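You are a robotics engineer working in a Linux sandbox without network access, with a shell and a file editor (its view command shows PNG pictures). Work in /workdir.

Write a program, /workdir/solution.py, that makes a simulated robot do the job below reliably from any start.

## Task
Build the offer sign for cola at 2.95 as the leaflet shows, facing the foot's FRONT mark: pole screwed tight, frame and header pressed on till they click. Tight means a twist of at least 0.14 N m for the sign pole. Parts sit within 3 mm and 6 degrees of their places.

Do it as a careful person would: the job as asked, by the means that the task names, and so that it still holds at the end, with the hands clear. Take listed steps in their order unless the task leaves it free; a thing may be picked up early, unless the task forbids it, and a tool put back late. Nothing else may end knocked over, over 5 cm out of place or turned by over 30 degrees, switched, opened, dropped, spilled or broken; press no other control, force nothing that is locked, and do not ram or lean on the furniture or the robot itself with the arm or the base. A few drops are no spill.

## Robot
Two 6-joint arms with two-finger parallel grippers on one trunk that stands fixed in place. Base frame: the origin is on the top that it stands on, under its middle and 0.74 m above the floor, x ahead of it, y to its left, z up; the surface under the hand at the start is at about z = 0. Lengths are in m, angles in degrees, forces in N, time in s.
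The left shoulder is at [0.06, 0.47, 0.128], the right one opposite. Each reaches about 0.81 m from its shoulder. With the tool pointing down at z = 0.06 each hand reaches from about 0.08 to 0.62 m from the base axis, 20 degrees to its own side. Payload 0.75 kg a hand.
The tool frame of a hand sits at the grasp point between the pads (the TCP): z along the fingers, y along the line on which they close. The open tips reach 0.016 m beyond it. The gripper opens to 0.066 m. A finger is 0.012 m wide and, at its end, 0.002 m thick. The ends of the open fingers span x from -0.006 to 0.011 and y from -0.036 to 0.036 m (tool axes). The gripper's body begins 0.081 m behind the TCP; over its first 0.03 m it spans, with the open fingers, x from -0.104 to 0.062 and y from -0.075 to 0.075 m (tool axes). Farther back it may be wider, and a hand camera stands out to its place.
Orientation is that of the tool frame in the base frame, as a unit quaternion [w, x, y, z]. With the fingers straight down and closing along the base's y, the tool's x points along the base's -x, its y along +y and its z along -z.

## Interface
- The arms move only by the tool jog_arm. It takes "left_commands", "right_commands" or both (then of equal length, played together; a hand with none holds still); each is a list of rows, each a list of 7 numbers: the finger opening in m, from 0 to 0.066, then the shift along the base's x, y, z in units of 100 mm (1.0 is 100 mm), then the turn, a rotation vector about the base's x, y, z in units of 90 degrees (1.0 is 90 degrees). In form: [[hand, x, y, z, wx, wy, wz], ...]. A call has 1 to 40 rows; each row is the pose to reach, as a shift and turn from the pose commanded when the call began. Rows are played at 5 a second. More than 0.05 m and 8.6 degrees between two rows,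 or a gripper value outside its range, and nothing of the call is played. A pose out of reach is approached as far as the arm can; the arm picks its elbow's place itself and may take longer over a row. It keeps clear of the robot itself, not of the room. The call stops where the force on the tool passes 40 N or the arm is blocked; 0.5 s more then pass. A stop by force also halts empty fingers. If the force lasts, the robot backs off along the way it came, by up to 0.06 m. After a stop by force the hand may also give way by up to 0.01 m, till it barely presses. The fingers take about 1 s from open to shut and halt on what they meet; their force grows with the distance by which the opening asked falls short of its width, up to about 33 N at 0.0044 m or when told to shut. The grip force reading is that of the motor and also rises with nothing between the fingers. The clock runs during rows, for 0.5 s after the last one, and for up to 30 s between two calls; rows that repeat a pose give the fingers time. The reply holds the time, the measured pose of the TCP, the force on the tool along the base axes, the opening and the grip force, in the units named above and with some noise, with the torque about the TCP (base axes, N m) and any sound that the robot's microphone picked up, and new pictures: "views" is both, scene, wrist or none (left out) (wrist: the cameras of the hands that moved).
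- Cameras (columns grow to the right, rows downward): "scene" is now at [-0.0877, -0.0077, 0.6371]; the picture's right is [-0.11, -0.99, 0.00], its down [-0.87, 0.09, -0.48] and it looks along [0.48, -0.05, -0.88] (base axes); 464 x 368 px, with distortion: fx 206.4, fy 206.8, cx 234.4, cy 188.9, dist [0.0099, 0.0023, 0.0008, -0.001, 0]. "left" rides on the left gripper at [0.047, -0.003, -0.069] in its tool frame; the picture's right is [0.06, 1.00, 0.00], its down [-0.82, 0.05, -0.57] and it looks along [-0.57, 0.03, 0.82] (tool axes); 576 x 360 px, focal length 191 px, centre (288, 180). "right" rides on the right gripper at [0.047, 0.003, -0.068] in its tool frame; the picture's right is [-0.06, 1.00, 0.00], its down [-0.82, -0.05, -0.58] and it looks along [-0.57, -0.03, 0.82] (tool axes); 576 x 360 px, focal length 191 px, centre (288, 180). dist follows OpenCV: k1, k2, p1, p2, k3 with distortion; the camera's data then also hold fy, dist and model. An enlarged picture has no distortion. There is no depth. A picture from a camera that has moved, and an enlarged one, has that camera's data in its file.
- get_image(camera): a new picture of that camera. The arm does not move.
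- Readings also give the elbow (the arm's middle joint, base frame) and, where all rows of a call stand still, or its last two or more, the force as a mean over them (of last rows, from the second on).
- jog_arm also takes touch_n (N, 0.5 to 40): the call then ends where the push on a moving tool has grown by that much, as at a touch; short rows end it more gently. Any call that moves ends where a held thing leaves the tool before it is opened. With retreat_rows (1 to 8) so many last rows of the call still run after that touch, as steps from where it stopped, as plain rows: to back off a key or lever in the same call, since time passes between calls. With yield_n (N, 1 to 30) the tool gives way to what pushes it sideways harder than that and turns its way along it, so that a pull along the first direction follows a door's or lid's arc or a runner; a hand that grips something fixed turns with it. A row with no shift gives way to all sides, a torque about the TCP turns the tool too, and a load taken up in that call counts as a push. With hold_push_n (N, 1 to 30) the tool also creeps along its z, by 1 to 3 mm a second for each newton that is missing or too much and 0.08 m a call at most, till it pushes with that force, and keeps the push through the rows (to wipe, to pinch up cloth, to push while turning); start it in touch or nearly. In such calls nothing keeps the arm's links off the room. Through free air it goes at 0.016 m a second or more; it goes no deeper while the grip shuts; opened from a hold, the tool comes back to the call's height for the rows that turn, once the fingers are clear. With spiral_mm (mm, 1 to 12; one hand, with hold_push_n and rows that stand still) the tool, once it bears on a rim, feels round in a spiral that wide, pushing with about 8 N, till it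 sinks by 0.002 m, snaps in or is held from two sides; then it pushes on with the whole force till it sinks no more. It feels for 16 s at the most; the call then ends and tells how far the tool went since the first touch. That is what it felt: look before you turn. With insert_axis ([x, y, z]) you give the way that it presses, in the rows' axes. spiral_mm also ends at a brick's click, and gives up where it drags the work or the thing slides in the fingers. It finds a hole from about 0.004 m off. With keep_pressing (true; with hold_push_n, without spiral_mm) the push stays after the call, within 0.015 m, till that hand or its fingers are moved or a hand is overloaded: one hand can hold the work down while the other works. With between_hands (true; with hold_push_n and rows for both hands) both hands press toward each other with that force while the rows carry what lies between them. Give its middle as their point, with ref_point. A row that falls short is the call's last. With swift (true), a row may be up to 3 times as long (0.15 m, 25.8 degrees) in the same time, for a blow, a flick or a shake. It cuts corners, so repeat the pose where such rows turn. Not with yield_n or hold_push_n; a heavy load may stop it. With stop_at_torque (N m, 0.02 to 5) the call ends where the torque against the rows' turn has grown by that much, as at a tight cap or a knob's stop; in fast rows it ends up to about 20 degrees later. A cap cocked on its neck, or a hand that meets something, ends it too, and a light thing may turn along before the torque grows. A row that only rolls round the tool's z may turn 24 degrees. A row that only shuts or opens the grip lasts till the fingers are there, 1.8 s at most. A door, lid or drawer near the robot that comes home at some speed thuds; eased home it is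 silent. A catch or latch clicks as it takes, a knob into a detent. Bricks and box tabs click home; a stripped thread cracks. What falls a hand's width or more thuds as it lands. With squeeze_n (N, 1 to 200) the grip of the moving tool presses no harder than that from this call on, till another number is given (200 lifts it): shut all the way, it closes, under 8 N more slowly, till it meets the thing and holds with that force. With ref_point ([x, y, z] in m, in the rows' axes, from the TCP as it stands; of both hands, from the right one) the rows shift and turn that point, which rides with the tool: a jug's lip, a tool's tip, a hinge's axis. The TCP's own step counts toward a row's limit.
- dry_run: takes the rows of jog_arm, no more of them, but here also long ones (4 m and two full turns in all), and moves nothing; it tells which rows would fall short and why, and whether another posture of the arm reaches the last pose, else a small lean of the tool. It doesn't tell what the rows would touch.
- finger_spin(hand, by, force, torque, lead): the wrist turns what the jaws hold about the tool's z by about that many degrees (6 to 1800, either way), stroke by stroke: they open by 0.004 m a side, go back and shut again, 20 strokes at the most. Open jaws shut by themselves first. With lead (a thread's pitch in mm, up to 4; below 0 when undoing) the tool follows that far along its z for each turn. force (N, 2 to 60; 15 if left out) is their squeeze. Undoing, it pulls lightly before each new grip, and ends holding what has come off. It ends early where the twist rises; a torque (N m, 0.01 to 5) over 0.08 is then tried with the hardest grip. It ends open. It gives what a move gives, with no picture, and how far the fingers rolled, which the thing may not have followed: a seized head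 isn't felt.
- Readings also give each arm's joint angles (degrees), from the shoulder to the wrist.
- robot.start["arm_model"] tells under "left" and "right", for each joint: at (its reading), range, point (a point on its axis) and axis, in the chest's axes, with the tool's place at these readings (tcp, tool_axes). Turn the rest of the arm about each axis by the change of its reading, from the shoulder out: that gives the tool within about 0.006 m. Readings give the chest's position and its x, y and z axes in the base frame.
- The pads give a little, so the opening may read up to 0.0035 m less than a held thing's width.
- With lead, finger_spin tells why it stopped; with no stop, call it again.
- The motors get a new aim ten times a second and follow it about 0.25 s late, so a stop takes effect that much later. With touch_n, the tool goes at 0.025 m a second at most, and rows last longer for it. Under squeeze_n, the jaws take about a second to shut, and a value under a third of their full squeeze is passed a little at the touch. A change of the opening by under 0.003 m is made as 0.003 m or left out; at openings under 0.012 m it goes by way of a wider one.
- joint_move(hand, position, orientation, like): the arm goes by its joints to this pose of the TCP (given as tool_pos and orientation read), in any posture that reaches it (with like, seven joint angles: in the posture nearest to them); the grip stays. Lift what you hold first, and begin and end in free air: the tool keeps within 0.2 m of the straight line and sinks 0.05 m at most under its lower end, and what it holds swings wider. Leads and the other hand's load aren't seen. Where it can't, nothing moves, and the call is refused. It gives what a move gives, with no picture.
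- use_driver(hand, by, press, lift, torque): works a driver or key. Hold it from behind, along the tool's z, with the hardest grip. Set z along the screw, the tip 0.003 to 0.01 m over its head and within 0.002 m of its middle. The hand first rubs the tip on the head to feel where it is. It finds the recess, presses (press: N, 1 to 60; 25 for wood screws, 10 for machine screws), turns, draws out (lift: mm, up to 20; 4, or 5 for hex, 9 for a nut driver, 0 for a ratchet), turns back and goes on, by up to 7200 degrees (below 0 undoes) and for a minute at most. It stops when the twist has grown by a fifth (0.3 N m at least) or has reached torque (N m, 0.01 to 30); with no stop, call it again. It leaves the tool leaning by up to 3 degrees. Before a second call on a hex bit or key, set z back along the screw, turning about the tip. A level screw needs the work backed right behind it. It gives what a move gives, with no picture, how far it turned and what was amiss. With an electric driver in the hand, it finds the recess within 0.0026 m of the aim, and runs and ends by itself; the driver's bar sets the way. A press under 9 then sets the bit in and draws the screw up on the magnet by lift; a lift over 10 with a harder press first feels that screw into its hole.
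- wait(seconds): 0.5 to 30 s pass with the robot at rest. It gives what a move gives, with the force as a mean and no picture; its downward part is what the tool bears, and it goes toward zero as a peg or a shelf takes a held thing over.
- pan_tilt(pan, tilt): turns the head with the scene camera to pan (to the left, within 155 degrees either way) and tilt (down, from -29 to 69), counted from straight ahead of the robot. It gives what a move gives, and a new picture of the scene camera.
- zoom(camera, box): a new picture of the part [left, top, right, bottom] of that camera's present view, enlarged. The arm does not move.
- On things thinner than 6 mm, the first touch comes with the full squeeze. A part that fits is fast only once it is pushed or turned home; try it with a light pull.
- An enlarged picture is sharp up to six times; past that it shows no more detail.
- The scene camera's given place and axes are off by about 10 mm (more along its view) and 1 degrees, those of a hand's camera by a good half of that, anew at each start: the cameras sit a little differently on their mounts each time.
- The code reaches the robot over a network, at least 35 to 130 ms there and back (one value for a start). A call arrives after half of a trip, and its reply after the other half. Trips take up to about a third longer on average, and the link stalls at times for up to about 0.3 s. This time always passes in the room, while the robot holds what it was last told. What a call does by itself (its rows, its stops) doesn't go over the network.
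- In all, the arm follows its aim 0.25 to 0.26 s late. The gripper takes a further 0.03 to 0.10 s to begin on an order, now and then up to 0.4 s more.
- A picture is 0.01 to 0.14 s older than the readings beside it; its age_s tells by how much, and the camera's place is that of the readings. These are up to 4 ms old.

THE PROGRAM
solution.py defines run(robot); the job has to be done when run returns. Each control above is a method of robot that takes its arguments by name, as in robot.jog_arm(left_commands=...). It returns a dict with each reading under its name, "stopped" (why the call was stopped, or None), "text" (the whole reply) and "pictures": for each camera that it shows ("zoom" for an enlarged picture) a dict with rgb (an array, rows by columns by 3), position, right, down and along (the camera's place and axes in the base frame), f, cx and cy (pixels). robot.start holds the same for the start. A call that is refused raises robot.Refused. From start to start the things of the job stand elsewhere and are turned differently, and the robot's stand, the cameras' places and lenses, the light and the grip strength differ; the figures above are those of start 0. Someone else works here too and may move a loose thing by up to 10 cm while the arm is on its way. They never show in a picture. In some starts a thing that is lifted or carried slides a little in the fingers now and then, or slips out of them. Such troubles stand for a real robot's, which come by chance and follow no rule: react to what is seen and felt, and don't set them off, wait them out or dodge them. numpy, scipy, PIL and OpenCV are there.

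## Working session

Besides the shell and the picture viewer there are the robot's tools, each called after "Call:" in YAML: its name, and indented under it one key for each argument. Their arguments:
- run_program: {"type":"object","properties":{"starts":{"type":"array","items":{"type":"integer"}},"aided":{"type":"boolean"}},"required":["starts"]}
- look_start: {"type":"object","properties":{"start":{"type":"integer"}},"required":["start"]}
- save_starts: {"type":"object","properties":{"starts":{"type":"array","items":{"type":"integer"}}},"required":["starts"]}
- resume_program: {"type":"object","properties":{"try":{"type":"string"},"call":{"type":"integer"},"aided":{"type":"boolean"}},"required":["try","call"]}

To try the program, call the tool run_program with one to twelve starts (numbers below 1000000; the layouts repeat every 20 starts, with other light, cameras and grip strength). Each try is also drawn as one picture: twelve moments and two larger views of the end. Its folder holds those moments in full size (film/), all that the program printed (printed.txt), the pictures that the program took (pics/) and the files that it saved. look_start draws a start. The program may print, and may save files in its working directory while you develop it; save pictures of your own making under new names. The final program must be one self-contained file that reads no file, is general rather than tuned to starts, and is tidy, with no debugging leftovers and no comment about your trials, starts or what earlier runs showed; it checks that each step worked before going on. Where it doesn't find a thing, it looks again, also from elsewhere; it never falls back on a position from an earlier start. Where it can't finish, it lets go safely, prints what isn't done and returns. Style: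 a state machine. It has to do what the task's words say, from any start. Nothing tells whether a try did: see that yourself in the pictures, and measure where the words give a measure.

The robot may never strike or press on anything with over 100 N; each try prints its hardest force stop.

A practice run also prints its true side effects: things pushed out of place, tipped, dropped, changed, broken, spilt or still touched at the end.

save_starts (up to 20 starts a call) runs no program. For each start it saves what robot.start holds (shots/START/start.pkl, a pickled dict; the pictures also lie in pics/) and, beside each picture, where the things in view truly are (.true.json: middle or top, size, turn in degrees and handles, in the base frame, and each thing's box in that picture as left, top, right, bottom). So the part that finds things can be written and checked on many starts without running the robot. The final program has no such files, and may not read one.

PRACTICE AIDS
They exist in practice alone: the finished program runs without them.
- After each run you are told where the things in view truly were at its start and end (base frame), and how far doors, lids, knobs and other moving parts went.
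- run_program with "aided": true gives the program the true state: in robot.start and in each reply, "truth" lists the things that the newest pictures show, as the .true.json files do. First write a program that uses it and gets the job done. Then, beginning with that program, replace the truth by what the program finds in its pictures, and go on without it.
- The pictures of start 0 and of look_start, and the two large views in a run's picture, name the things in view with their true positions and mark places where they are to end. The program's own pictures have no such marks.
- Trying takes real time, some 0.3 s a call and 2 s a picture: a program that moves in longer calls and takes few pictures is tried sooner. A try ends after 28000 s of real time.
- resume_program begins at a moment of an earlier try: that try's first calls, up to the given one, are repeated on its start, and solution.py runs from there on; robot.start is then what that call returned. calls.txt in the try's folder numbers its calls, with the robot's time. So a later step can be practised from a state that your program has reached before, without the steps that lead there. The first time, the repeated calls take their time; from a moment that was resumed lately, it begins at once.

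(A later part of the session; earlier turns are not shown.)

```bash
cd /workdir && cat src/e_world.py src/f_space.py
```

```text
# ---------------------------------------------------------------- what the robot knows

class Thing:
    def __init__(self, shape, parent, reference, index):
        self.shape, self.parent, self.reference, self.index = shape, parent, reference, index


class World:
    """A Kalman filter over the joints' zero errors, the cameras' mounts and the poses of the things.

    A thing's pose counts from its parent: the base (None), a hand or another thing.
    """

    def __init__(self):
        self.x, self.P, self.things, self.slots, self.joints = np.zeros(0), np.zeros((0, 0)), {}, {}, {}
        self.zero = {hand: self.grow(np.array([0.8, 0.8, 0.8, 2.5, 2.5, 3]) * DEG) for hand in HANDS}
        self.mount = {hand: self.grow(spread(5, 5, 5, 0.6, 0.6, 0.6)) for hand in HANDS}
        self.mount["scene"] = self.grow(spread(8, 8, 12, 1, 1, 1))

    def grow(self, sigma):
        self.x, self.P = np.r_[self.x, np.zeros(6)], np.pad(self.P, (0, 6))
        index = np.arange(len(self.x) - 6, len(self.x))
        self.P[index, index] = sigma ** 2
        return index

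    def put(self, name, shape, parent, T, sigma):
        """Sets a thing down at T in its parent's frame, forgetting where it was."""
        if name not in self.slots:
            self.slots[name] = self.grow(sigma)
        index = self.slots[name]
        self.x[index], self.P[index], self.P[:, index] = 0, 0, 0
        self.P[index, index] = sigma ** 2
        self.things[name] = Thing(shape, parent, T, index)

    def doubt(self, name, sigma):
        index = self.things[name].index
        self.P[index, index] += sigma ** 2

    def loosen(self, hand, angle):
        """The joints' errors change with the posture; angle is how far the arm moves."""
        self.P[self.zero[hand], self.zero[hand]] += (np.array([0.15, 0.2, 0.2, 0.5, 0.5, 0.3]) * DEG) ** 2 * min(angle, 1)

    def relative(self, name, x=None):
        """A thing's pose in its parent's frame. What a hand holds turns about the fingers."""
        thing = self.things[name]
        step = (self.x if x is None else x)[thing.index]
        return moved(np.eye(4), step) @ thing.reference if thing.parent in HANDS else moved(thing.reference, step)

    def place(self, name, x=None):
        """The true pose of a thing or of a hand's tool in the base frame."""
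        x = self.x if x is None else x
        if name is None:
            return np.eye(4)
        if name in HANDS:
            return tool_at(name, self.joints[name] + x[self.zero[name]])
        return self.place(self.things[name].parent, x) @ self.relative(name, x)

    def lineage(self, name):
        """The name and all that it rides on."""
        if name is None:
            return []
        return [name] + ([] if name in HANDS else self.lineage(self.things[name].parent))

    def riders(self, name):
        """All that rides on a thing or a hand."""
        direct = [other for other, thing in self.things.items() if thing.parent == name]
        return direct + [rider for other in direct for rider in self.riders(other)]

    def camera(self, camera, nominal, x=None):
        """A camera's true pose, from its nominal one in the tool frame (scene: in the base frame)."""
        error = moved(np.eye(4), (self.x if x is None else x)[self.mount[camera]])
        return self.place(camera if camera in HANDS else None, x) @ nominal @ error

    def expect(self, name, camera, nominal):
        """How the pose in which a camera sees a thing varies with the filter's state."""
        expected, eye = self.place(name), self.camera(camera, nominal)
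        blocks = [self.zero[n] if n in HANDS else self.things[n].index for n in self.lineage(name)]
        J = np.zeros((6, len(self.x)))
        for i in np.unique(np.r_[(*blocks, self.mount[camera], self.zero.get(camera, []))]).astype(int):
            x = self.x + 1e-6 * (np.arange(len(self.x)) == i)
            J[:, i] = offset(eye @ inv(self.camera(camera, nominal, x)) @ self.place(name, x), expected) / 1e-6
        slack = spread(0.15, 0.15, 0.15, 0.1, 0.1, 0.1) * (1 if camera in HANDS else 4)
        return J, J @ self.P @ J.T + np.diag(slack ** 2)

    def learn(self, name, J, covariance, fit, blur):
        """Takes in a fit that was made under this covariance; blur is the covariance of the fit's own errors."""
        prior, soften = np.linalg.inv(covariance), np.linalg.inv(np.eye(6) + fit.information @ blur)
        posterior, gain = np.linalg.inv(prior + soften @ fit.information), self.P @ J.T @ prior
        self.x = self.x + gain @ posterior @ soften @ (prior + fit.information) @ offset(fit.T, self.place(name))
        self.P = self.P - gain @ (covariance - posterior) @ gain.T
        self.P = (self.P + self.P.T) / 2

    def hand_to(self, name, parent, sigma):
        """Makes a thing ride on another parent from where it is."""
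        self.put(name, self.things[name].shape, parent, inv(self.place(parent)) @ self.place(name), sigma)

    def carried(self, hand):
        return [name for name in self.riders(hand) if name in SHAPES]


# ---------------------------------------------------------------- clearance and paths

PALM = np.array([(-30, 24, -76, 76, -104, -75), (20, 63, -14, 14, -92, -62),
                 (-118, -30, -33, 33, -145, -95), (-40, 28, -35, 35, -220, -100)]).reshape(-1, 3, 2) * MM
FINGER = np.array([(-5, 9.4, 0, 4.5, 8, 16), (-8, 11, 0, 8, 0, 8), (-11.4, 13, 0, 12.5, -10, 0),
                   (-16, 16, 0, 18, -22, -10), (-24, 24, 0, 24, -36, -22), (-32, 32, 0, 30, -75, -36)]).reshape(-1, 3, 2) * MM
FIXTURES = [(T, np.reshape(boxes, (-1, 3, 2)) * MM) for T, boxes in (
    (at(), [(-48, 48, -18, 18, 0, 65), (-18, 18, -48, 48, 0, 65), (-36, 36, -36, 36, 0, 65)]),
    (at(10, R=ry(-18)), [(-40, 32, -32, 32, 60, 400), (-40, 32, -32, 32, 400, 650)]),
    (at(), [(-250, 20, -90, 90, 560, 750)]),
    *((at(60, side * 470), [(-100, 102, -102, 102, 0, 10), (-185, 75, -72, 72, 0, 130)]) for side in (1, -1)))]
FINGER_SHADOWS = [np.array([(x, y, z) for z, xs, ys in levels for x in xs for y in ys]) * MM for levels in (
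    ((16.5, (-3, 8.6), (-0.7, 2.4)), (-42, (-24, 20), (4.5, 28))), ((-36, (0, 21), (4.5, 34)), (-52, (0, 32), (5.5, 34))))]
LINK_RADIUS = 0.04


def skin(boxes, spacing):
    """Points on the surfaces of boxes."""
    points = []
    for box in boxes:
        grid = np.array(list(itertools.product(*(np.linspace(a, b, int((b - a) / spacing) + 2) for a, b in box))))
        points.append(grid[np.isclose(grid[..., None], box).any((1, 2))])
    return np.vstack(points)


PALM_SKIN = skin(PALM, 0.02)
FINGER_SKIN = np.vstack([skin(FINGER[:3], 0.007), skin(FINGER[3:], 0.014)])


def finger_points(width, points=FINGER_SKIN):
    return np.vstack([(points + [0, width / 2, 0]) * [1, side, 1] for side in (-1, 1)])


def hand_points(width):
    return np.vstack([finger_points(width), PALM_SKIN])


def hand_boxes(width):
    finger = FINGER + np.array([0, width / 2, 0])[:, None]
    return np.vstack([PALM, finger, np.sort(finger * np.array([1, -1, 1])[:, None], axis=2)])


def arm_boxes(hand, q, width):
    """An arm as obstacles: pairs of a pose and the boxes in it."""
    elbow, wrist, T = links(hand, q)
    solids = [(T, hand_boxes(width))]
    for a, b in ((SHOULDER[hand], elbow), (elbow, wrist)):
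        z = unit(b - a)
        y = np.array([-np.sin(q[0]), np.cos(q[0]), 0])
        box = np.array([[(0, 0), (0, 0), (0, np.linalg.norm(b - a))]]) + [-LINK_RADIUS, LINK_RADIUS]
        solids.append((pose(a, np.c_[np.cross(y, z), y, z]), box))
    return solids


def gap(points, solids, far=0.06):
    """The least distance from each set of points to any of the solids, up to far."""
    least = np.full(points.shape[:-1], far)
    for T, boxes in solids:
        local = (points - T[:3, 3]) @ T[:3, :3]
        near = ((local > boxes[..., 0].min(0) - far) & (local < boxes[..., 1].max(0) + far)).all(-1)
        if near.any():
            beyond = np.maximum(boxes[..., 0] - local[near][:, None], local[near][:, None] - boxes[..., 1])
            distance = np.linalg.norm(np.maximum(beyond, 0), axis=2) + np.minimum(beyond.max(2), 0)
            least[near] = np.minimum(least[near], distance.min(1))
    return least.min(-1)


class Space:
    """The room that one arm, with given points on its tool, has among given solids."""

    def __init__(self, hand, points, solids):
        self.hand, self.points, self.solids = hand, points, solids

    def clearance(self, q, table=0.0):
        """For each set of joint angles, the least distance to a solid or to the table at this height."""
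        q = np.reshape(q, (-1, 6))
        elbow, wrist, T = links(self.hand, q)
        points = apply(T, self.points)
        forearm = elbow[:, None] + np.linspace(0, 1, 8)[:, None] * (wrist - elbow)[:, None]
        return np.min([gap(points, self.solids), points[..., 2].min(1) - table,
                       gap(forearm, self.solids, 0.1) - LINK_RADIUS], axis=0)

    def sweep(self, a, b):
        """Joint angles from a to b, so dense that no point of the hand jumps over 15 mm."""
        count = int(np.abs(b - a) @ [0.6, 0.6, 0.5, 0.25, 0.25, 0.15] / 0.015) + 2
        return np.linspace(a, b, count)

    def exits(self, q):
        """Postures by way of which the arm may leave or reach this one: lifted, drawn back or folded."""
        T = tool_at(self.hand, q)
        lifted = joints_for(self.hand, [at(z=z) @ T for z in (25, 50, 100, 180)] + [T @ at(z=-50)])
        return [exit_ for exit_ in (*lifted, np.r_[q[0], -25 * DEG, 95 * DEG, q[3:]]) if ease(exit_) > -5]

    def path(self, start, goal, margin=0.025):
        """Joint angles through which the arm passes freely from start to goal, or None."""
        tools, room = tool_at(self.hand, np.array([start, goal])), self.clearance([start, goal])
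        least_ease = min(-5, ease(start) - 1, ease(goal) - 1)

        @functools.cache
        def free(a, b):
            q = self.sweep(np.array(a), np.array(b))
            away = np.linalg.norm(tool_at(self.hand, q)[:, None, :3, 3] - tools[:, :3, 3], axis=2)
            need = np.minimum(np.minimum(room - MM, np.maximum(room - 0.01, 0.004)) + 0.1 * away, margin).min(1)
            return ease(q).min() > least_ease and all((self.clearance(q[i::6]) >= need[i::6]).all() for i in (0, 3, 1, 4, 2, 5) if i < len(q))

        ups, downs = self.exits(start), self.exits(goal)
        vias = (start + goal) / 2 + RANDOM.normal(0, 0.35, (150, 6))
        vias = vias[(ease(vias) > 10) & (np.abs(tool_at(self.hand, vias)[:, 2, 3] - 0.29) < 0.1)]
        vias = [q for q in vias[:30] if self.clearance(q)[0] > margin]
        routes = [np.array([start, *up, *via, *down, goal]) for up in [[], *zip(ups)] for down in [[], *zip(downs)] for via in [[], *zip(vias)]]
        for route in sorted(routes, key=lambda route: np.linalg.norm(np.diff(route, axis=0), axis=1).sum()):
            if all(free(tuple(a), tuple(b)) for a, b in zip(route, route[1:])):
                return route
        return None
```

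```bash
cd /workdir && cat src/g_cell.py
```

```text
# ---------------------------------------------------------------- moving and looking

RUN_UP = np.array([1, -1.5, -1.5, 1.5, 1.5, 3]) * DEG
FRICTION = np.array([0.25, 0.65, 0.65, 0.15, 0.3, 0.4]) * DEG
STIFFNESS = np.array([250, 280, 185, 45, 45, 10])
PARKED = {"left": at(340, 470, 260, DOWN), "right": at(340, -470, 260, DOWN)}
NEAR = spread(40, 40, 40, 20, 20, 20)
SLIP = spread(7, 0.1, 7, 0.3, 10, 0.3)
LEAN = spread(1, 1, 1, 4, 2, 1)
PAD = at(2, 0, 8)
LEAST_QUALITY = {"foot": 0.65, "holder": 0.45, "pole": 0.35}


def edge_on(T, eye):
    return abs(unit(T[:3, 3] - eye) @ T[:3, 1]) < 0.25


def blur(name, shape, T, eye):
    """The errors that a fit is prone to: along the line of sight, and in the plane of a flat part that is seen edge on."""
    errors = [np.r_[0.005 * (apply(T, shape.corners.mean(0)) - eye), 0, 0, 0]]
    if name in (*TILES, "frame", "header") and edge_on(T, eye):
        shift, angle = (12 * MM, 20 * DEG) if name in TILES else (2 * MM, 1.5 * DEG)
        errors += [np.r_[shift * T[:3, 0], 0, 0, 0], np.r_[shift * T[:3, 2], 0, 0, 0], np.r_[0, 0, 0, angle * T[:3, 1]]]
    return np.transpose(errors) @ errors


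class Trouble(Exception):
    """A step did not work."""


class Missing(Trouble):
    """A thing has to be looked for again."""

    def __init__(self, name, why="is not where it was"):
        super().__init__(f"the {name} {why}")
        self.name = name


class Cell:
    """The robot's controls in terms of true poses."""

    def __init__(self, robot):
        self.robot, self.world, self.readings = robot, World(), dict(robot.start)
        self.lens = dict(robot.start["pictures"])
        self.command = {hand: self.reading(hand) for hand in HANDS}
        self.lead = {hand: np.array([0.3, -0.9, 0.5, 0, -1, 0.6]) * DEG for hand in HANDS}
        self.drag = {hand: np.zeros(6) for hand in HANDS}
        self.opening, self.grasp, self.clicked = {hand: 0.066 for hand in HANDS}, {}, False
        self.nominal = {hand: inv(self.reading(hand)) @ read_camera(self.lens[hand]) for hand in HANDS}
        self.nominal["scene"] = read_camera(self.lens["scene"])
        self.take(robot.start)

    def reading(self, hand):
        w, x, y, z = self.readings[hand + "_orientation"]
        return pose(self.readings[hand + "_tool_pos"], Rotation.from_quat([x, y, z, w]).as_matrix())

    def width(self, hand):
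        return self.readings[hand + "_width"]

    def take(self, reply):
        self.readings.update(reply)
        self.clicked |= "snap" in reply.get("text", "")
        for hand in HANDS:
            if hand + "_tool_pos" in reply:
                self.world.joints[hand] = joints_for(hand, self.reading(hand))
        return reply

    def call(self, control, **arguments):
        return self.take(getattr(self.robot, control)(**arguments))

    def posture(self, hand):
        return self.world.joints[hand] + self.world.x[self.world.zero[hand]]

    def aims(self, hand, joints):
        """The commands that take the joints truly through these angles, against their sag and friction."""
        commands = []
        for before, q in zip([self.posture(hand), *joints], joints):
            self.drag[hand] = np.clip(self.drag[hand] + q - before, -FRICTION, FRICTION)
            commands.append(tool_at(hand, q - self.world.x[self.world.zero[hand]] + self.lead[hand] + self.drag[hand]))
        return commands

    def play(self, hand, poses, **options):
        """Commands these poses, one a row."""
        for first in range(0, len(poses), 40):
            part = poses[first:first + 40]
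            rows = [[self.opening[hand], *map(float, offset(T, self.command[hand]) / np.repeat([0.1, np.pi / 2], 3))] for T in part]
            before = self.world.joints[hand]
            reply = self.call("jog_arm", **{hand + "_commands": rows}, **options)
            self.world.loosen(hand, np.abs(self.world.joints[hand] - before).max() + 2 * DEG)
            self.command[hand] = self.reading(hand) if reply["stopped"] else part[-1]
            if "out of reach" in reply["text"] and not reply["stopped"]:
                self.command_anew(hand)
                raise Trouble(f"the {hand} arm fell short")
            if reply["stopped"]:
                break
        return reply

    def command_anew(self, hand):
        """After a row that fell short, the commanded pose is unknown: this sets it to a known one."""
        here = self.reading(hand)
        x, y, z, w = map(float, Rotation.from_matrix(here[:3, :3]).as_quat())
        for inward in (0, 0.01, 0.02):
            T = self.command[hand] = pose(0.01 * Z + inward * unit(SHOULDER[hand] - here[:3, 3])) @ here
            with contextlib.suppress(self.robot.Refused):
                return self.call("joint_move", hand=hand, position=T[:3, 3].tolist(), orientation=[w, x, y, z], like=self.readings[hand + "_joint angles"])

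    def follow(self, hand, poses, shift, angle=4 * DEG, **options):
        """Passes through poses at a pace of so many metres and radians a row, starting and ending softly."""
        poses = [self.command[hand], *poses]
        steps = np.array([offset(B, A) for A, B in zip(poses, poses[1:])])
        cost = np.maximum(np.linalg.norm(steps[:, :3], axis=1) / shift, np.linalg.norm(steps[:, 3:], axis=1) / angle)
        cost = np.r_[0, np.cumsum(cost + 1e-9)]
        pace = np.ones(int(cost[-1]) + 2)
        pace[[0, -1]] = 0.5
        rows = []
        for c in np.cumsum(pace) / pace.sum() * cost[-1]:
            i = min(np.searchsorted(cost, c) - 1, len(steps) - 1)
            rows.append(moved(poses[i], steps[i] * (c - cost[i]) / (cost[i + 1] - cost[i])))
        return self.play(hand, rows, **options)

    def go(self, hand, joints, shift, angle=4 * DEG):
        if self.follow(hand, self.aims(hand, joints), shift, angle)["stopped"]:
            raise Trouble(f"the {hand} arm was stopped")

    def line(self, hand, T, pace=0.012):
        self.go(hand, [joints_for(hand, T)], pace)

    def travel(self, hand, T):
        """Takes the tool to a pose by a free path."""
        space = self.space(hand)
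        routes = (space.path(self.posture(hand), joints_for(hand, T), margin) for margin in (0.025, 0.025, 0.015))
        route = next((route for route in routes if route is not None), None)
        if route is None:
            raise Trouble(f"the {hand} arm has no free way")
        pace = 0.7 if self.world.carried(hand) else 1
        self.go(hand, np.vstack([space.sweep(a, b) for a, b in zip(route, route[1:])]), 0.04 * pace, 7.5 * DEG * pace)
        self.correct(hand, T, 0.8)

    def correct(self, hand, T, gain):
        """Learns the joints' sag from how the tool, in free air, has missed the pose that it went to."""
        self.lead[hand] = np.clip(self.lead[hand] + gain * (joints_for(hand, T) - self.posture(hand)), -5 * DEG, 5 * DEG)

    def park(self, hand):
        if not self.is_at(hand, PARKED[hand], NEAR):
            self.travel(hand, PARKED[hand])

    def withdraw(self, hand):
        """Leaves whatever the hand is near, lifting a load and drawing empty fingers back, and parks it."""
        T = self.world.place(hand)
        away = at(z=50) @ T if self.world.carried(hand) else T @ at(z=-50)
        if not self.is_at(hand, PARKED[hand], NEAR) and ease(joints_for(hand, away)) > 0:
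            self.line(hand, away)
        self.park(hand)

    def is_at(self, hand, T, tolerance, point=np.eye(4)):
        """Whether a point of the tool is within the tolerance, in its own axes, of where this pose puts it."""
        return (np.abs(offset(inv(T @ point) @ self.world.place(hand) @ point, np.eye(4))) <= tolerance).all()

    def arrive(self, hand, T, way, tolerance, point=np.eye(4)):
        """Comes to a pose through a free one.

        Each try runs up from the same side, so that the joints' friction repeats and can be allowed for.
        """
        goal, free = joints_for(hand, T), joints_for(hand, way)
        if ease(goal) < -3:
            raise Trouble(f"the {hand} arm does not reach")
        for attempt in range(7):
            self.go(hand, [free, free + RUN_UP, free, goal], 0.012, 2 * DEG)
            if self.is_at(hand, T, tolerance, point):
                return
            if attempt > 1 and not self.is_at(hand, T, 10 * tolerance, point):
                raise Trouble(f"the {hand} arm is held back")
            self.correct(hand, T, 0.4 if attempt > 1 or self.is_at(hand, T, 3 * tolerance, point) else 0.9)

    def push(self, hand, T, force):
        """Commands a pose and so much beyond it as the soft joints need to push there with this force."""
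        q = joints_for(hand, T)
        slope = (tool_at(hand, q + 1e-6 * np.eye(6))[:, :3, 3] - T[:3, 3]) / 1e-6
        return self.follow(hand, self.aims(hand, [q + slope @ force / STIFFNESS]), 0.003)

    def roll(self, hand, angle, step, **options):
        """Rolls the tool about its z, so many degrees a row. Tells whether it was stopped."""
        start, count = self.command[hand], int(abs(angle) / step) + 1
        poses = [start @ at(R=rz(angle * (i + 1) / count)) for i in range(count)]
        rows = int(160 / step)
        return any(self.play(hand, poses[i:i + rows], **options)["stopped"] for i in range(0, count, rows))

    def grip(self, hand, opening, **options):
        self.opening[hand] = min(float(opening), 0.066)
        self.play(hand, [self.command[hand]] * 2, **options)
        return self.width(hand)

    def holds(self, hand):
        width = self.grasp[hand].width
        return max(width - 0.005, 0.001) < self.width(hand) < width + 0.003

    def arm(self, hand):
        return arm_boxes(hand, self.posture(hand), self.width(hand))

    def solids(self, without=()):
        """The fixtures and the things that stand about."""
        world = self.world
        return FIXTURES + [(world.place(name), thing.shape.hull) for name, thing in world.things.items()
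                           if len(thing.shape.hull) and not {*without, *HANDS} & {*world.lineage(name)}]

    def space(self, hand):
        """The room that an arm has with what it carries."""
        world, other = self.world, OTHER[hand]
        load = [apply(world.relative(name), skin(SHAPES[name].hull, 0.012)) for name in world.carried(hand)]
        solids = self.solids() + self.arm(other) + [(world.place(name), SHAPES[name].hull) for name in world.carried(other)]
        return Space(hand, np.vstack([hand_points(self.width(hand)), *load]), solids)

    def turn_head(self, pan):
        self.lens["scene"] = self.call("pan_tilt", pan=pan, tilt=60)["pictures"]["scene"]
        self.nominal["scene"] = read_camera(self.lens["scene"])

    def picture(self, camera, points, margin):
        """An enlarged picture that holds these points; None where they are out of view."""
        lens = self.lens[camera]
        height, width = lens["rgb"].shape[:2]
        Q = apply(inv(self.world.camera(camera, self.nominal[camera])), points)
        Q = Q[Q[:, 2] > 0.02]
        if not len(Q):
            return None
        uv, border = Q[:, :2] / Q[:, 2:] * lens["f"] + [lens["cx"], lens["cy"]], margin * lens["f"] / Q[:, 2:]
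        size = np.array([width, height])
        lo, hi = np.maximum((uv - border).min(0), 0), np.minimum((uv + border).max(0), size)
        if (hi <= lo).any():
            return None
        half = size / 2 * np.clip(((hi - lo) / size).max(), 1 / 6, 0.99)
        middle = np.clip((lo + hi) / 2, half, size - half)
        return self.call("zoom", camera=camera, box=[*map(float, middle - half), *map(float, middle + half)])["pictures"]["zoom"]

    def view(self, camera, picture, name, alone=False):
        """A picture for finding a thing in, knowing what blocks the sight (alone: but for what rides on it)."""
        world = self.world
        blockers = [(thing.shape, world.place(other)) for other, thing in world.things.items()
                    if len(thing.shape.hull) and other != name and not (alone and name in world.lineage(other))]
        blockers += [(Shape(np.c_[boxes.reshape(-1, 6) / MM, np.zeros(len(boxes))]), T)
                     for hand in HANDS if hand != camera for T, boxes in self.arm(hand)]
        view = View(picture, world.camera(camera, self.nominal[camera]), blockers)
        if camera in HANDS and name in SHAPES:
            for side, shadow in itertools.product((-1, 1), FINGER_SHADOWS):
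                if name in world.riders(camera):
                    blockers.append((Convex((shadow + [0, self.grasp[camera].width / 2 + MM, 0]) * [1, side, 1]), world.place(camera)))
                else:
                    view.cover(apply(world.place(camera), (shadow + [0, self.width(camera) / 2, 0]) * [1, side, 1]))
        return view

    def sight(self, camera, names, detail=None):
        """Looks at things in a picture of them all, and in one of some points of detail. Gives those that it finds."""
        world = self.world
        self.call("wait", seconds=0.5)
        doubt = max(np.diag(world.expect(name, camera, self.nominal[camera])[1])[:3].max() for name in names)
        corners = np.vstack([apply(world.place(name), world.things[name].shape.corners) for name in names])
        pictures = [self.picture(camera, points, 3 * np.sqrt(doubt) + 4 * MM) for points in (corners, detail) if points is not None]
        pictures = [picture for picture in pictures if picture is not None]
        return [name for name in names if pictures and
                self.absorb(camera, name, [self.view(camera, picture, name) for picture in pictures], LEAST_QUALITY.get(name, 0.5))]

    def shifts(self, name, eye):
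        """Where a part may have got to unnoticed: a pose on its parent, the spread round it, and the quality that proves it."""
        thing = self.world.things[name]
        if thing.parent == "holder":
            return [(thing.reference, LEAN, 0.6)]
        if name not in SHAPES or thing.parent not in HANDS or (name in TILES and edge_on(self.world.place(name), eye)):
            return []
        twists = () if edge_on(self.world.place(name), eye) else (-20, 20, -40, 40, -60, 60)
        return [(thing.reference, SLIP, 0)] + [(PAD @ at(R=ry(twist)) @ inv(PAD) @ thing.reference, SLIP, 0.7) for twist in twists]

    def absorb(self, camera, name, views, least):
        """Fits a thing to views of it and, if it is there, learns from them."""
        world, thing, eye = self.world, self.world.things[name], views[0].T[:3, 3]

        def attempt(reference, slack):
            thing.reference = reference
            J, covariance = world.expect(name, camera, self.nominal[camera])
            covariance += J[:, thing.index] * slack ** 2 @ J[:, thing.index].T
            return locate(views, thing.shape, world.place(name), covariance), J, covariance, reference, slack

        best = attempt(thing.reference, 0)
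        for reference, slack, proof in self.shifts(name, eye):
            if best[0].quality < 0.8:
                other = attempt(reference, slack)
                best = other if other[0].quality > max(best[0].quality + 0.1, least, proof) else best
        fit, J, covariance, thing.reference, slack = best
        if fit.quality >= least:
            world.doubt(name, slack)
            world.learn(name, J, covariance, fit, blur(name, thing.shape, fit.T, eye))
        return fit.quality >= least

    def reads(self, camera, name):
        """Sets right, by its print, which way round a tile is. Tells whether the print showed."""
        thing, T = self.world.things[name], self.world.place(name)
        picture = self.picture(camera, apply(T, thing.shape.corners), 0.01)
        if picture is None:
            return False
        view, flips = self.view(camera, picture, name), thing.shape.flips()
        shifts = [at(x, 0, z) for x, z in itertools.product((0, -1, 1, -2, 2), repeat=2)]
        credits = [view.credit(thing.shape, T @ flip @ shifts).max() for flip in flips]
        thing.reference = thing.reference @ flips[np.argmax(credits)]
        return max(credits) > 0.1

    def find_fingers(self, hand):
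        """Learns where the hand's camera sits from its view of the fingertips."""
        self.world.put(hand + " fingers", fingers(self.width(hand)), hand, np.eye(4), spread(0.3, 0.2, 0.3, 0.3, 0.3, 0.2))
        return bool(self.sight(hand, [hand + " fingers"]))
```

```bash
cd /workdir && cat src/k_job.py
```

```text
# ---------------------------------------------------------------- the job

SETBACKS, REPEATS, CHOICES = 12, 5, 40
SEARCH = ((0, 0), (0, 0), (0, 1), (0, -1), (1, 0), (-1, 0))
GRIP_SLACK = spread(2.5, 0.3, 3, 0.6, 3, 0.6)
SLIDE = spread(1, 0.05, 1, 0.15, 2, 0.15)
NUDGE = spread(1, 1, 0, 0, 0, 0.7)
ALIGNED = spread(0.6, 0.5, 3, 0.7, 0.7, 0.5)
TIGHT = 0.24


class Job:
    """The state machine: each state is a method that gives the name of the next one."""

    def __init__(self, robot):
        self.cell = Cell(robot)
        self.world, self.finder = self.cell.world, Survey(self.cell)
        self.todo, self.unknown = list(SEATS), ["leaflet", "foot", "holder", "frame", "header", "tiles", "pole"]
        self.step, self.watcher, self.setbacks, self.choices, self.amiss, self.unread = None, "scene", [], 0, False, False

    def run(self, state="calibrate"):
        while state != "done":
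            try:
                state = getattr(self, state)()
            except Exception as trouble:
                print(f"Setback in {state}: {trouble}.")
                self.setbacks.append(trouble)
                if state in ("give_up", "finish"):
                    state = {"give_up": "finish", "finish": "done"}[state]
                else:
                    state = "recover" if len(self.setbacks) < SETBACKS and self.repeats < REPEATS else "give_up"
        print("Not done: " + ", ".join(self.todo) + "." if self.todo else "The sign is built.")

    @property
    def part(self):
        return self.todo[0]

    @property
    def seat(self):
        return SEATS[self.part]

    @property
    def repeats(self):
        """How often the last setback has come up with this part."""
        return [*map(str, self.setbacks)].count(str(self.setbacks[-1]))

    # States

    def calibrate(self):
        for hand in HANDS:
            self.cell.find_fingers(hand)
        return "survey"

    def survey(self):
        while self.unknown:
            if not self.finder.find(self.unknown[0]) and self.unknown[0] not in self.world.things:
                raise Trouble(f"no camera shows the {self.unknown[0]}")
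            self.unknown.pop(0)
        return "choose"

    def choose(self):
        if not self.todo:
            return "finish"
        self.choices += 1
        if self.choices > CHOICES:
            return "give_up"
        if self.is_on() and self.part == "pole":
            return "screw"
        if self.is_on() and not self.amiss:
            return "check"
        self.step = Planner(self.cell, self.part).next_step(self.unread)
        if self.step.state in ("pick", "drag"):
            self.finder.remember(self.part)
        if self.step.state != "hand_over":
            self.cell.park(OTHER[self.step.hand])
        return self.step.state

    def pick(self):
        hand, stuck = self.step.hand, self.is_on() and self.seat.clicks
        if not self.reach_for_part():
            return "choose"
        self.take_hold(hand, self.step.grasp)
        if stuck:
            self.step = self.step._replace(T=self.seat.T)
            return "press"
        self.cell.line(hand, at(z=55) @ self.world.place(hand))
        self.in_hand(hand)
        return "choose"

    def drag(self):
        cell, (_, hand, grasp, shift) = self.cell, self.step
        if not self.reach_for_part():
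            return "choose"
        T = self.world.place(self.part) @ grasp.T
        cell.grip(hand, 0)
        cell.arrive(hand, T @ at(z=-16), T @ at(z=-45), spread(2, 2, 2, 2, 2, 2))
        cell.line(hand, T, 0.005)
        for share in (0, 0.1, 0.4, 0.7, 1):
            cell.push(hand, pose(share * shift[:3, 3]) @ at(z=-3) @ T, -10 * Z)
        cell.line(hand, at(z=3) @ shift @ T, 0.005)
        cell.line(hand, shift @ T @ at(z=-45))
        self.world.put(self.part, SHAPES[self.part], None, shift @ self.world.place(self.part), FALLEN)
        self.finder.fallen.pop(self.part, None)
        self.lose(self.part)
        return "survey"

    def hand_over(self):
        cell, world = self.cell, self.world
        _, taker, grasp, T = self.step
        giver = OTHER[taker]
        cell.park(taker)
        cell.travel(giver, T @ inv(world.relative(self.part)))
        self.in_hand(giver)
        if self.part in TILES:
            tile = world.place(self.part)
            camera = look_out(cell, taker, apply(tile, 33 * MM * Z), [-tile[:3, 1]] + [tile[:3, 1]] * (not self.unread))
            self.see(camera, self.part)
            if self.unread and not cell.reads(camera, self.part):
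                raise Trouble(f"the print of the {self.part} does not show")
            self.unread = False
            if np.abs(offset(world.place(self.part), tile)[3:]).max() > 25 * DEG:
                return "choose"
        cell.grip(taker, grasp.opening)
        cell.travel(taker, world.place(self.part) @ grasp.T @ at(z=-90))
        self.see(taker, self.part)
        self.take_hold(taker, grasp)
        self.let_go(giver)
        self.in_hand(taker)
        return "choose"

    def mount(self):
        cell, world, name, seat, hand = self.cell, self.world, self.part, self.seat, self.step.hand
        cell.travel(hand, self.over_seat(seat.entry + 45))
        self.post_watcher()
        world.doubt("foot", 5 * NUDGE)
        self.watch()
        self.come_over_seat(seat.entry + 32, (seat.berth, 0))
        for aside in SEARCH:
            self.line_up(aside)
            T, cell.clicked = self.over_seat(0, aside), False
            cell.push(hand, at(z=max(seat.entry - 11, 0)) @ T, -6 * seat.clicks * Z)
            self.touched()
            if cell.clicked or self.has_entered():
                return "press"
            cell.line(hand, at(z=seat.entry + 15) @ T)
        raise Trouble(f"the {name} does not enter its place")

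    def press(self):
        """Takes the part to the bottom of its seat, presses it home, squares it and lets go."""
        cell, world, name, seat, hand = self.cell, self.world, self.part, self.seat, self.step.hand
        T, square = self.over_seat(0), self.home() @ inv(world.relative(name))
        if not cell.clicked:
            cell.line(hand, T, 0.005)
        for force in range(12, 48, 5) if seat.clicks else [3]:
            if not cell.clicked and cell.readings[hand + "_force"][2] < 35:
                cell.push(hand, T, -force * Z)
        if seat.clicks and not cell.clicked:
            raise Trouble(f"the {name} does not click")
        world.put(name, SHAPES[name], seat.parent, self.step.T, spread(0.5, 0.5, 2, 0.5, 0.5, 1))
        self.touched(3 if self.amiss else 1)
        self.amiss = False
        cell.line(hand, square, 0.005)
        self.let_go(hand)
        return "choose"

    def screw(self):
        cell, world = self.cell, self.world
        hand, first, last = screwing(cell)
        self.step, self.watcher = self.step._replace(hand=hand, T=at(z=18)), "scene"
        cell.park(OTHER[hand])
        cell.grip(hand, 0.056)
        cell.travel(hand, round_collar(hand, world.place("foot"), first) @ at(z=-90))
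        self.see(hand, "foot")
        cell.line(hand, round_collar(hand, world.place("foot"), first) @ at(z=-20))
        turned, snug = 0, False
        while turned < 6 * 360:
            self.see(hand, "foot")
            T = round_collar(hand, world.place("foot"), first)
            cell.arrive(hand, T, T @ at(z=-20), spread(1, 1, 2, 1, 1, 10))
            if cell.grip(hand, 0, squeeze_n=200 if snug else 20) < 0.024:
                raise Missing("pole")
            stopped = cell.roll(hand, 45, 1.5, stop_at_torque=TIGHT) if snug else cell.roll(hand, last - first, 12, stop_at_torque=0.14)
            angle = cell.posture(hand)[5] / DEG - first
            cell.grip(hand, 0.056, squeeze_n=200)
            world.doubt("foot", 2 * NUDGE)
            if snug and stopped:
                world.put("pole", SHAPES["pole"], "foot", self.step.T, spread(0.1, 0.1, 2, 0.2, 0.2, 1))
                cell.line(hand, T @ at(z=-75))
                return "check"
            cell.roll(hand, -angle, 22)
            turned, snug = turned + max(angle, 45), stopped
        raise Trouble("the pole does not come tight")

    def check(self):
        self.post_watcher()
        self.watch()
        self.amiss = (np.abs(self.misplacement(self.home())) > spread(2.5, 2.5, 2, 4, 4, 4)).any()
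        if self.amiss:
            raise Trouble(f"the {self.part} does not sit in its place")
        self.todo.pop(0)
        self.watcher, self.setbacks, self.choices, self.cell.clicked = "scene", [], 0, False
        return "choose"

    def recover(self):
        """Backs off, and notes what has to be looked for again."""
        cell, world, trouble = self.cell, self.world, self.setbacks[-1]
        self.watcher = "scene"
        for hand in sorted(HANDS, key=lambda hand: len(world.carried(hand))):
            for name in world.carried(hand):
                if not cell.holds(hand):
                    self.lose(name)
            if not world.carried(hand) and cell.opening[hand] == 0:
                cell.grip(hand, cell.width(hand) + 0.02, squeeze_n=200)
            cell.withdraw(hand)
        if isinstance(trouble, Missing) and trouble.name in world.things:
            root = world.lineage(trouble.name)[-1]
            again = len(self.setbacks) > 1 and str(self.setbacks[-2]) == str(trouble)
            if root == "foot":
                self.touched(10)
            if root in HANDS:
                world.doubt(trouble.name, SLIP)
            elif trouble.name == self.part and (again or trouble.name in self.finder.fallen):
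                self.lose(trouble.name)
            else:
                self.unknown.append(root)
        unseen = isinstance(trouble, Missing) and trouble.name == self.part
        return "start_over" if any(map(world.carried, HANDS)) and self.repeats % (2 if unseen else 4) == 0 else "survey"

    def start_over(self):
        """Sets down a part that gives trouble in the hand, to find and take it anew."""
        self.set_down(self.world.things[self.part].parent)
        self.lose(self.part)
        return "survey"

    def give_up(self):
        for hand in HANDS:
            self.cell.withdraw(hand)
            if self.world.carried(hand):
                self.set_down(hand)
        return "finish"

    def finish(self):
        for hand in HANDS:
            self.cell.park(hand)
        return "done"

    # Taking and letting go

    def see(self, camera, *names):
        found = self.cell.sight(camera, names)
        for name in names:
            if name not in found:
                raise Missing(name)

    def reach_for_part(self):
        """Brings the hand over the part and looks at it closely. Tells whether it lies as was planned for."""
        cell, world, name = self.cell, self.world, self.part
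        _, hand, grasp, _ = self.step
        planned, root = world.place(name), world.lineage(name)[-1]
        cell.grip(hand, grasp.opening)
        cell.travel(hand, planned @ grasp.T @ at(z=-90))
        if root != name:
            world.doubt(root, 5 * NUDGE)
            self.see(hand, root, name)
        elif not self.finder.confirm(hand, name):
            raise Missing(name)
        self.unread = name in TILES and root == name and not cell.reads(hand, name)
        return (np.abs(offset(world.place(name), planned)) < spread(30, 30, 30, 15, 15, 15)).all()

    def lose(self, name):
        """Notes that a part may have fallen. Should it turn up in its seat, it has yet to be pressed home."""
        self.finder.lose(name)
        self.amiss = SEATS[name].clicks
        self.unknown.append(name)

    def feel(self, hand):
        """Checks that the part is still held; it may have slid in the fingers."""
        if not self.cell.holds(hand):
            raise Trouble(f"the {self.part} has left the hand")
        self.world.doubt(self.part, SLIDE)

    def in_hand(self, hand):
        self.feel(hand)
        self.cell.sight(hand, [self.part])

    def take_hold(self, hand, grasp):
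        """Brings the fingers round the part, looking at it on the way, and shuts them."""
        cell, world, name = self.cell, self.world, self.part
        tolerance = spread(1.5, 1, 2, 1, 1.5, 1.5)
        cell.line(hand, world.place(name) @ grasp.T @ at(z=-45))
        cell.correct(hand, world.place(name) @ grasp.T @ at(z=-45), 0.5)
        for _ in range(4):
            if not cell.sight(hand, [name]) and world.things[name].parent not in HANDS:
                raise Missing(name)
            T = world.place(name) @ grasp.T
            if cell.is_at(hand, T @ at(z=-16), 1.3 * tolerance):
                break
            cell.arrive(hand, T @ at(z=-16), T @ at(z=-45), tolerance)
        if grasp.opening > grasp.width:
            cell.line(hand, T, 0.005)
        else:
            self.straddle(hand, T)
        cell.grasp[hand] = grasp
        aside = offset(inv(world.place(hand)) @ T, np.eye(4)) * [1, 0, 1, 0, 1, 0]
        cell.grip(hand, 0)
        if not cell.holds(hand):
            raise Missing(name)
        world.put(name, SHAPES[name], hand, moved(np.eye(4), aside) @ inv(grasp.T), GRIP_SLACK)
        self.finder.fallen.pop(name, None)

    def straddle(self, hand, T):
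        """Gets the fingers round a lying tile as wide as they open: one pushes it along, and the other comes down just past it."""
        down = self.world.place(self.part)[:3, 1] * np.sign(self.world.place(self.part)[:3, 1] @ T[:3, 2])
        tip = pose(apply(T, np.array([2, 33, 16]) * MM), np.c_[np.cross(T[:3, 1], down), T[:3, 1], down])
        for aside, depth, lean in ((5, -12, 8), (5, 0, 8), (-4, 0, 8), (-8, 1, -1)):
            self.cell.line(hand, tip @ at(0, aside, depth, rx(lean)) @ inv(tip) @ T, 0.002)

    def let_go(self, hand):
        """Opens the fingers and draws them back till they are clear."""
        cell = self.cell
        cell.grip(hand, cell.grasp[hand].width + 0.02)
        near, far = (self.world.place(hand) @ at(z=-back) for back in (45, 72))
        tight = cell.space(hand).clearance(joints_for(hand, near))[0] < 0.01
        cell.line(hand, far if tight and ease(joints_for(hand, far)) > 0 else near)

    def set_down(self, hand):
        T = free_place(self.cell, hand)
        self.cell.travel(hand, at(z=60) @ T)
        self.cell.line(hand, T, 0.005)
        self.world.hand_to(self.part, None, GRIP_SLACK)
        self.let_go(hand)

    # Bringing a part to its seat

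    def post_watcher(self):
        """Has the other hand look at the seat from the side."""
        if self.watcher == "scene":
            T, hand = self.world.place(self.seat.parent) @ self.step.T, self.step.hand
            across = self.world.place(hand)[:3, 1] if self.part == "pole" else T[:3, 1]
            self.watcher = look_out(self.cell, OTHER[hand], apply(T, self.seat.entry * MM * Z), [across, -across])

    def watch(self):
        """Looks at the part and at what it goes on, from the working hand and from the side."""
        world, seat, hand = self.world, self.seat, self.step.hand
        if world.carried(hand):
            self.feel(hand)
        names = [*reversed(world.lineage(seat.parent)), self.part]
        zone = np.array(list(itertools.product((-seat.reach, seat.reach), (-10, 10), (seat.entry - 10, seat.entry + 20)))) * MM
        missing = [seat.parent, self.part]
        for camera in dict.fromkeys((hand, self.watcher, "scene")):
            if missing or camera == self.watcher:
                found = self.cell.sight(camera, names, apply(world.place(seat.parent) @ self.step.T, zone))
                missing = [name for name in missing if name not in found or (name in TILES and camera == hand)]
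        if missing:
            raise Missing(missing[0])

    def touched(self, hardness=1):
        """The foot may have shifted, and the frame turned on the pole."""
        self.world.doubt("foot", NUDGE)
        if "frame" in self.world.riders("foot"):
            self.world.doubt("frame", hardness * spread(0, 0, 0, 0, 0, 0.7))

    def is_on(self):
        return self.world.things[self.part].parent == self.seat.parent

    def home(self):
        """Where the part belongs. The header goes by the foot, so that it brings the frame square."""
        parent = self.world.place("foot") @ SEATS["frame"].T if self.part == "header" else self.world.place(self.seat.parent)
        return parent @ self.step.T

    def misplacement(self, T):
        """How far the part is from a pose, in the axes of that pose."""
        return offset(inv(T) @ self.world.place(self.part), np.eye(4))

    def has_entered(self):
        self.watch()
        error = self.misplacement(self.world.place(self.seat.parent) @ self.step.T)
        return error[2] < (self.seat.entry - 5) * MM and np.abs(error[:2]).max() < 3 * MM

    def over_seat(self, height, aside=(0, 0)):
        """The tool's pose at which the held part is so many millimetres over its place and aside."""
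        return self.world.place(self.seat.parent) @ at(*aside, height) @ self.step.T @ inv(self.world.relative(self.part))

    def come_over_seat(self, height, aside=(0, 0)):
        cell, hand = self.cell, self.step.hand
        if rate(cell, hand, [self.over_seat(0)], cell.width(hand), cell.solids()) == np.inf:
            raise Trouble(f"the {self.part} cannot be put in as it is held")
        way = self.over_seat(min(height + 23, self.seat.entry + 45), (self.seat.berth, 0))
        cell.arrive(hand, self.over_seat(height, aside), way, ALIGNED, self.world.relative(self.part))

    def line_up(self, aside):
        """Brings the part just over its place, till the cameras agree that it is there."""
        height = self.seat.entry + 7
        self.come_over_seat(height, aside)
        for _ in range(4):
            self.watch()
            near = self.cell.is_at(self.step.hand, self.over_seat(height, aside), 3 * ALIGNED, self.world.relative(self.part))
            self.come_over_seat(height, aside)
            if near:
                break


def run(robot):
    Job(robot).run()
```

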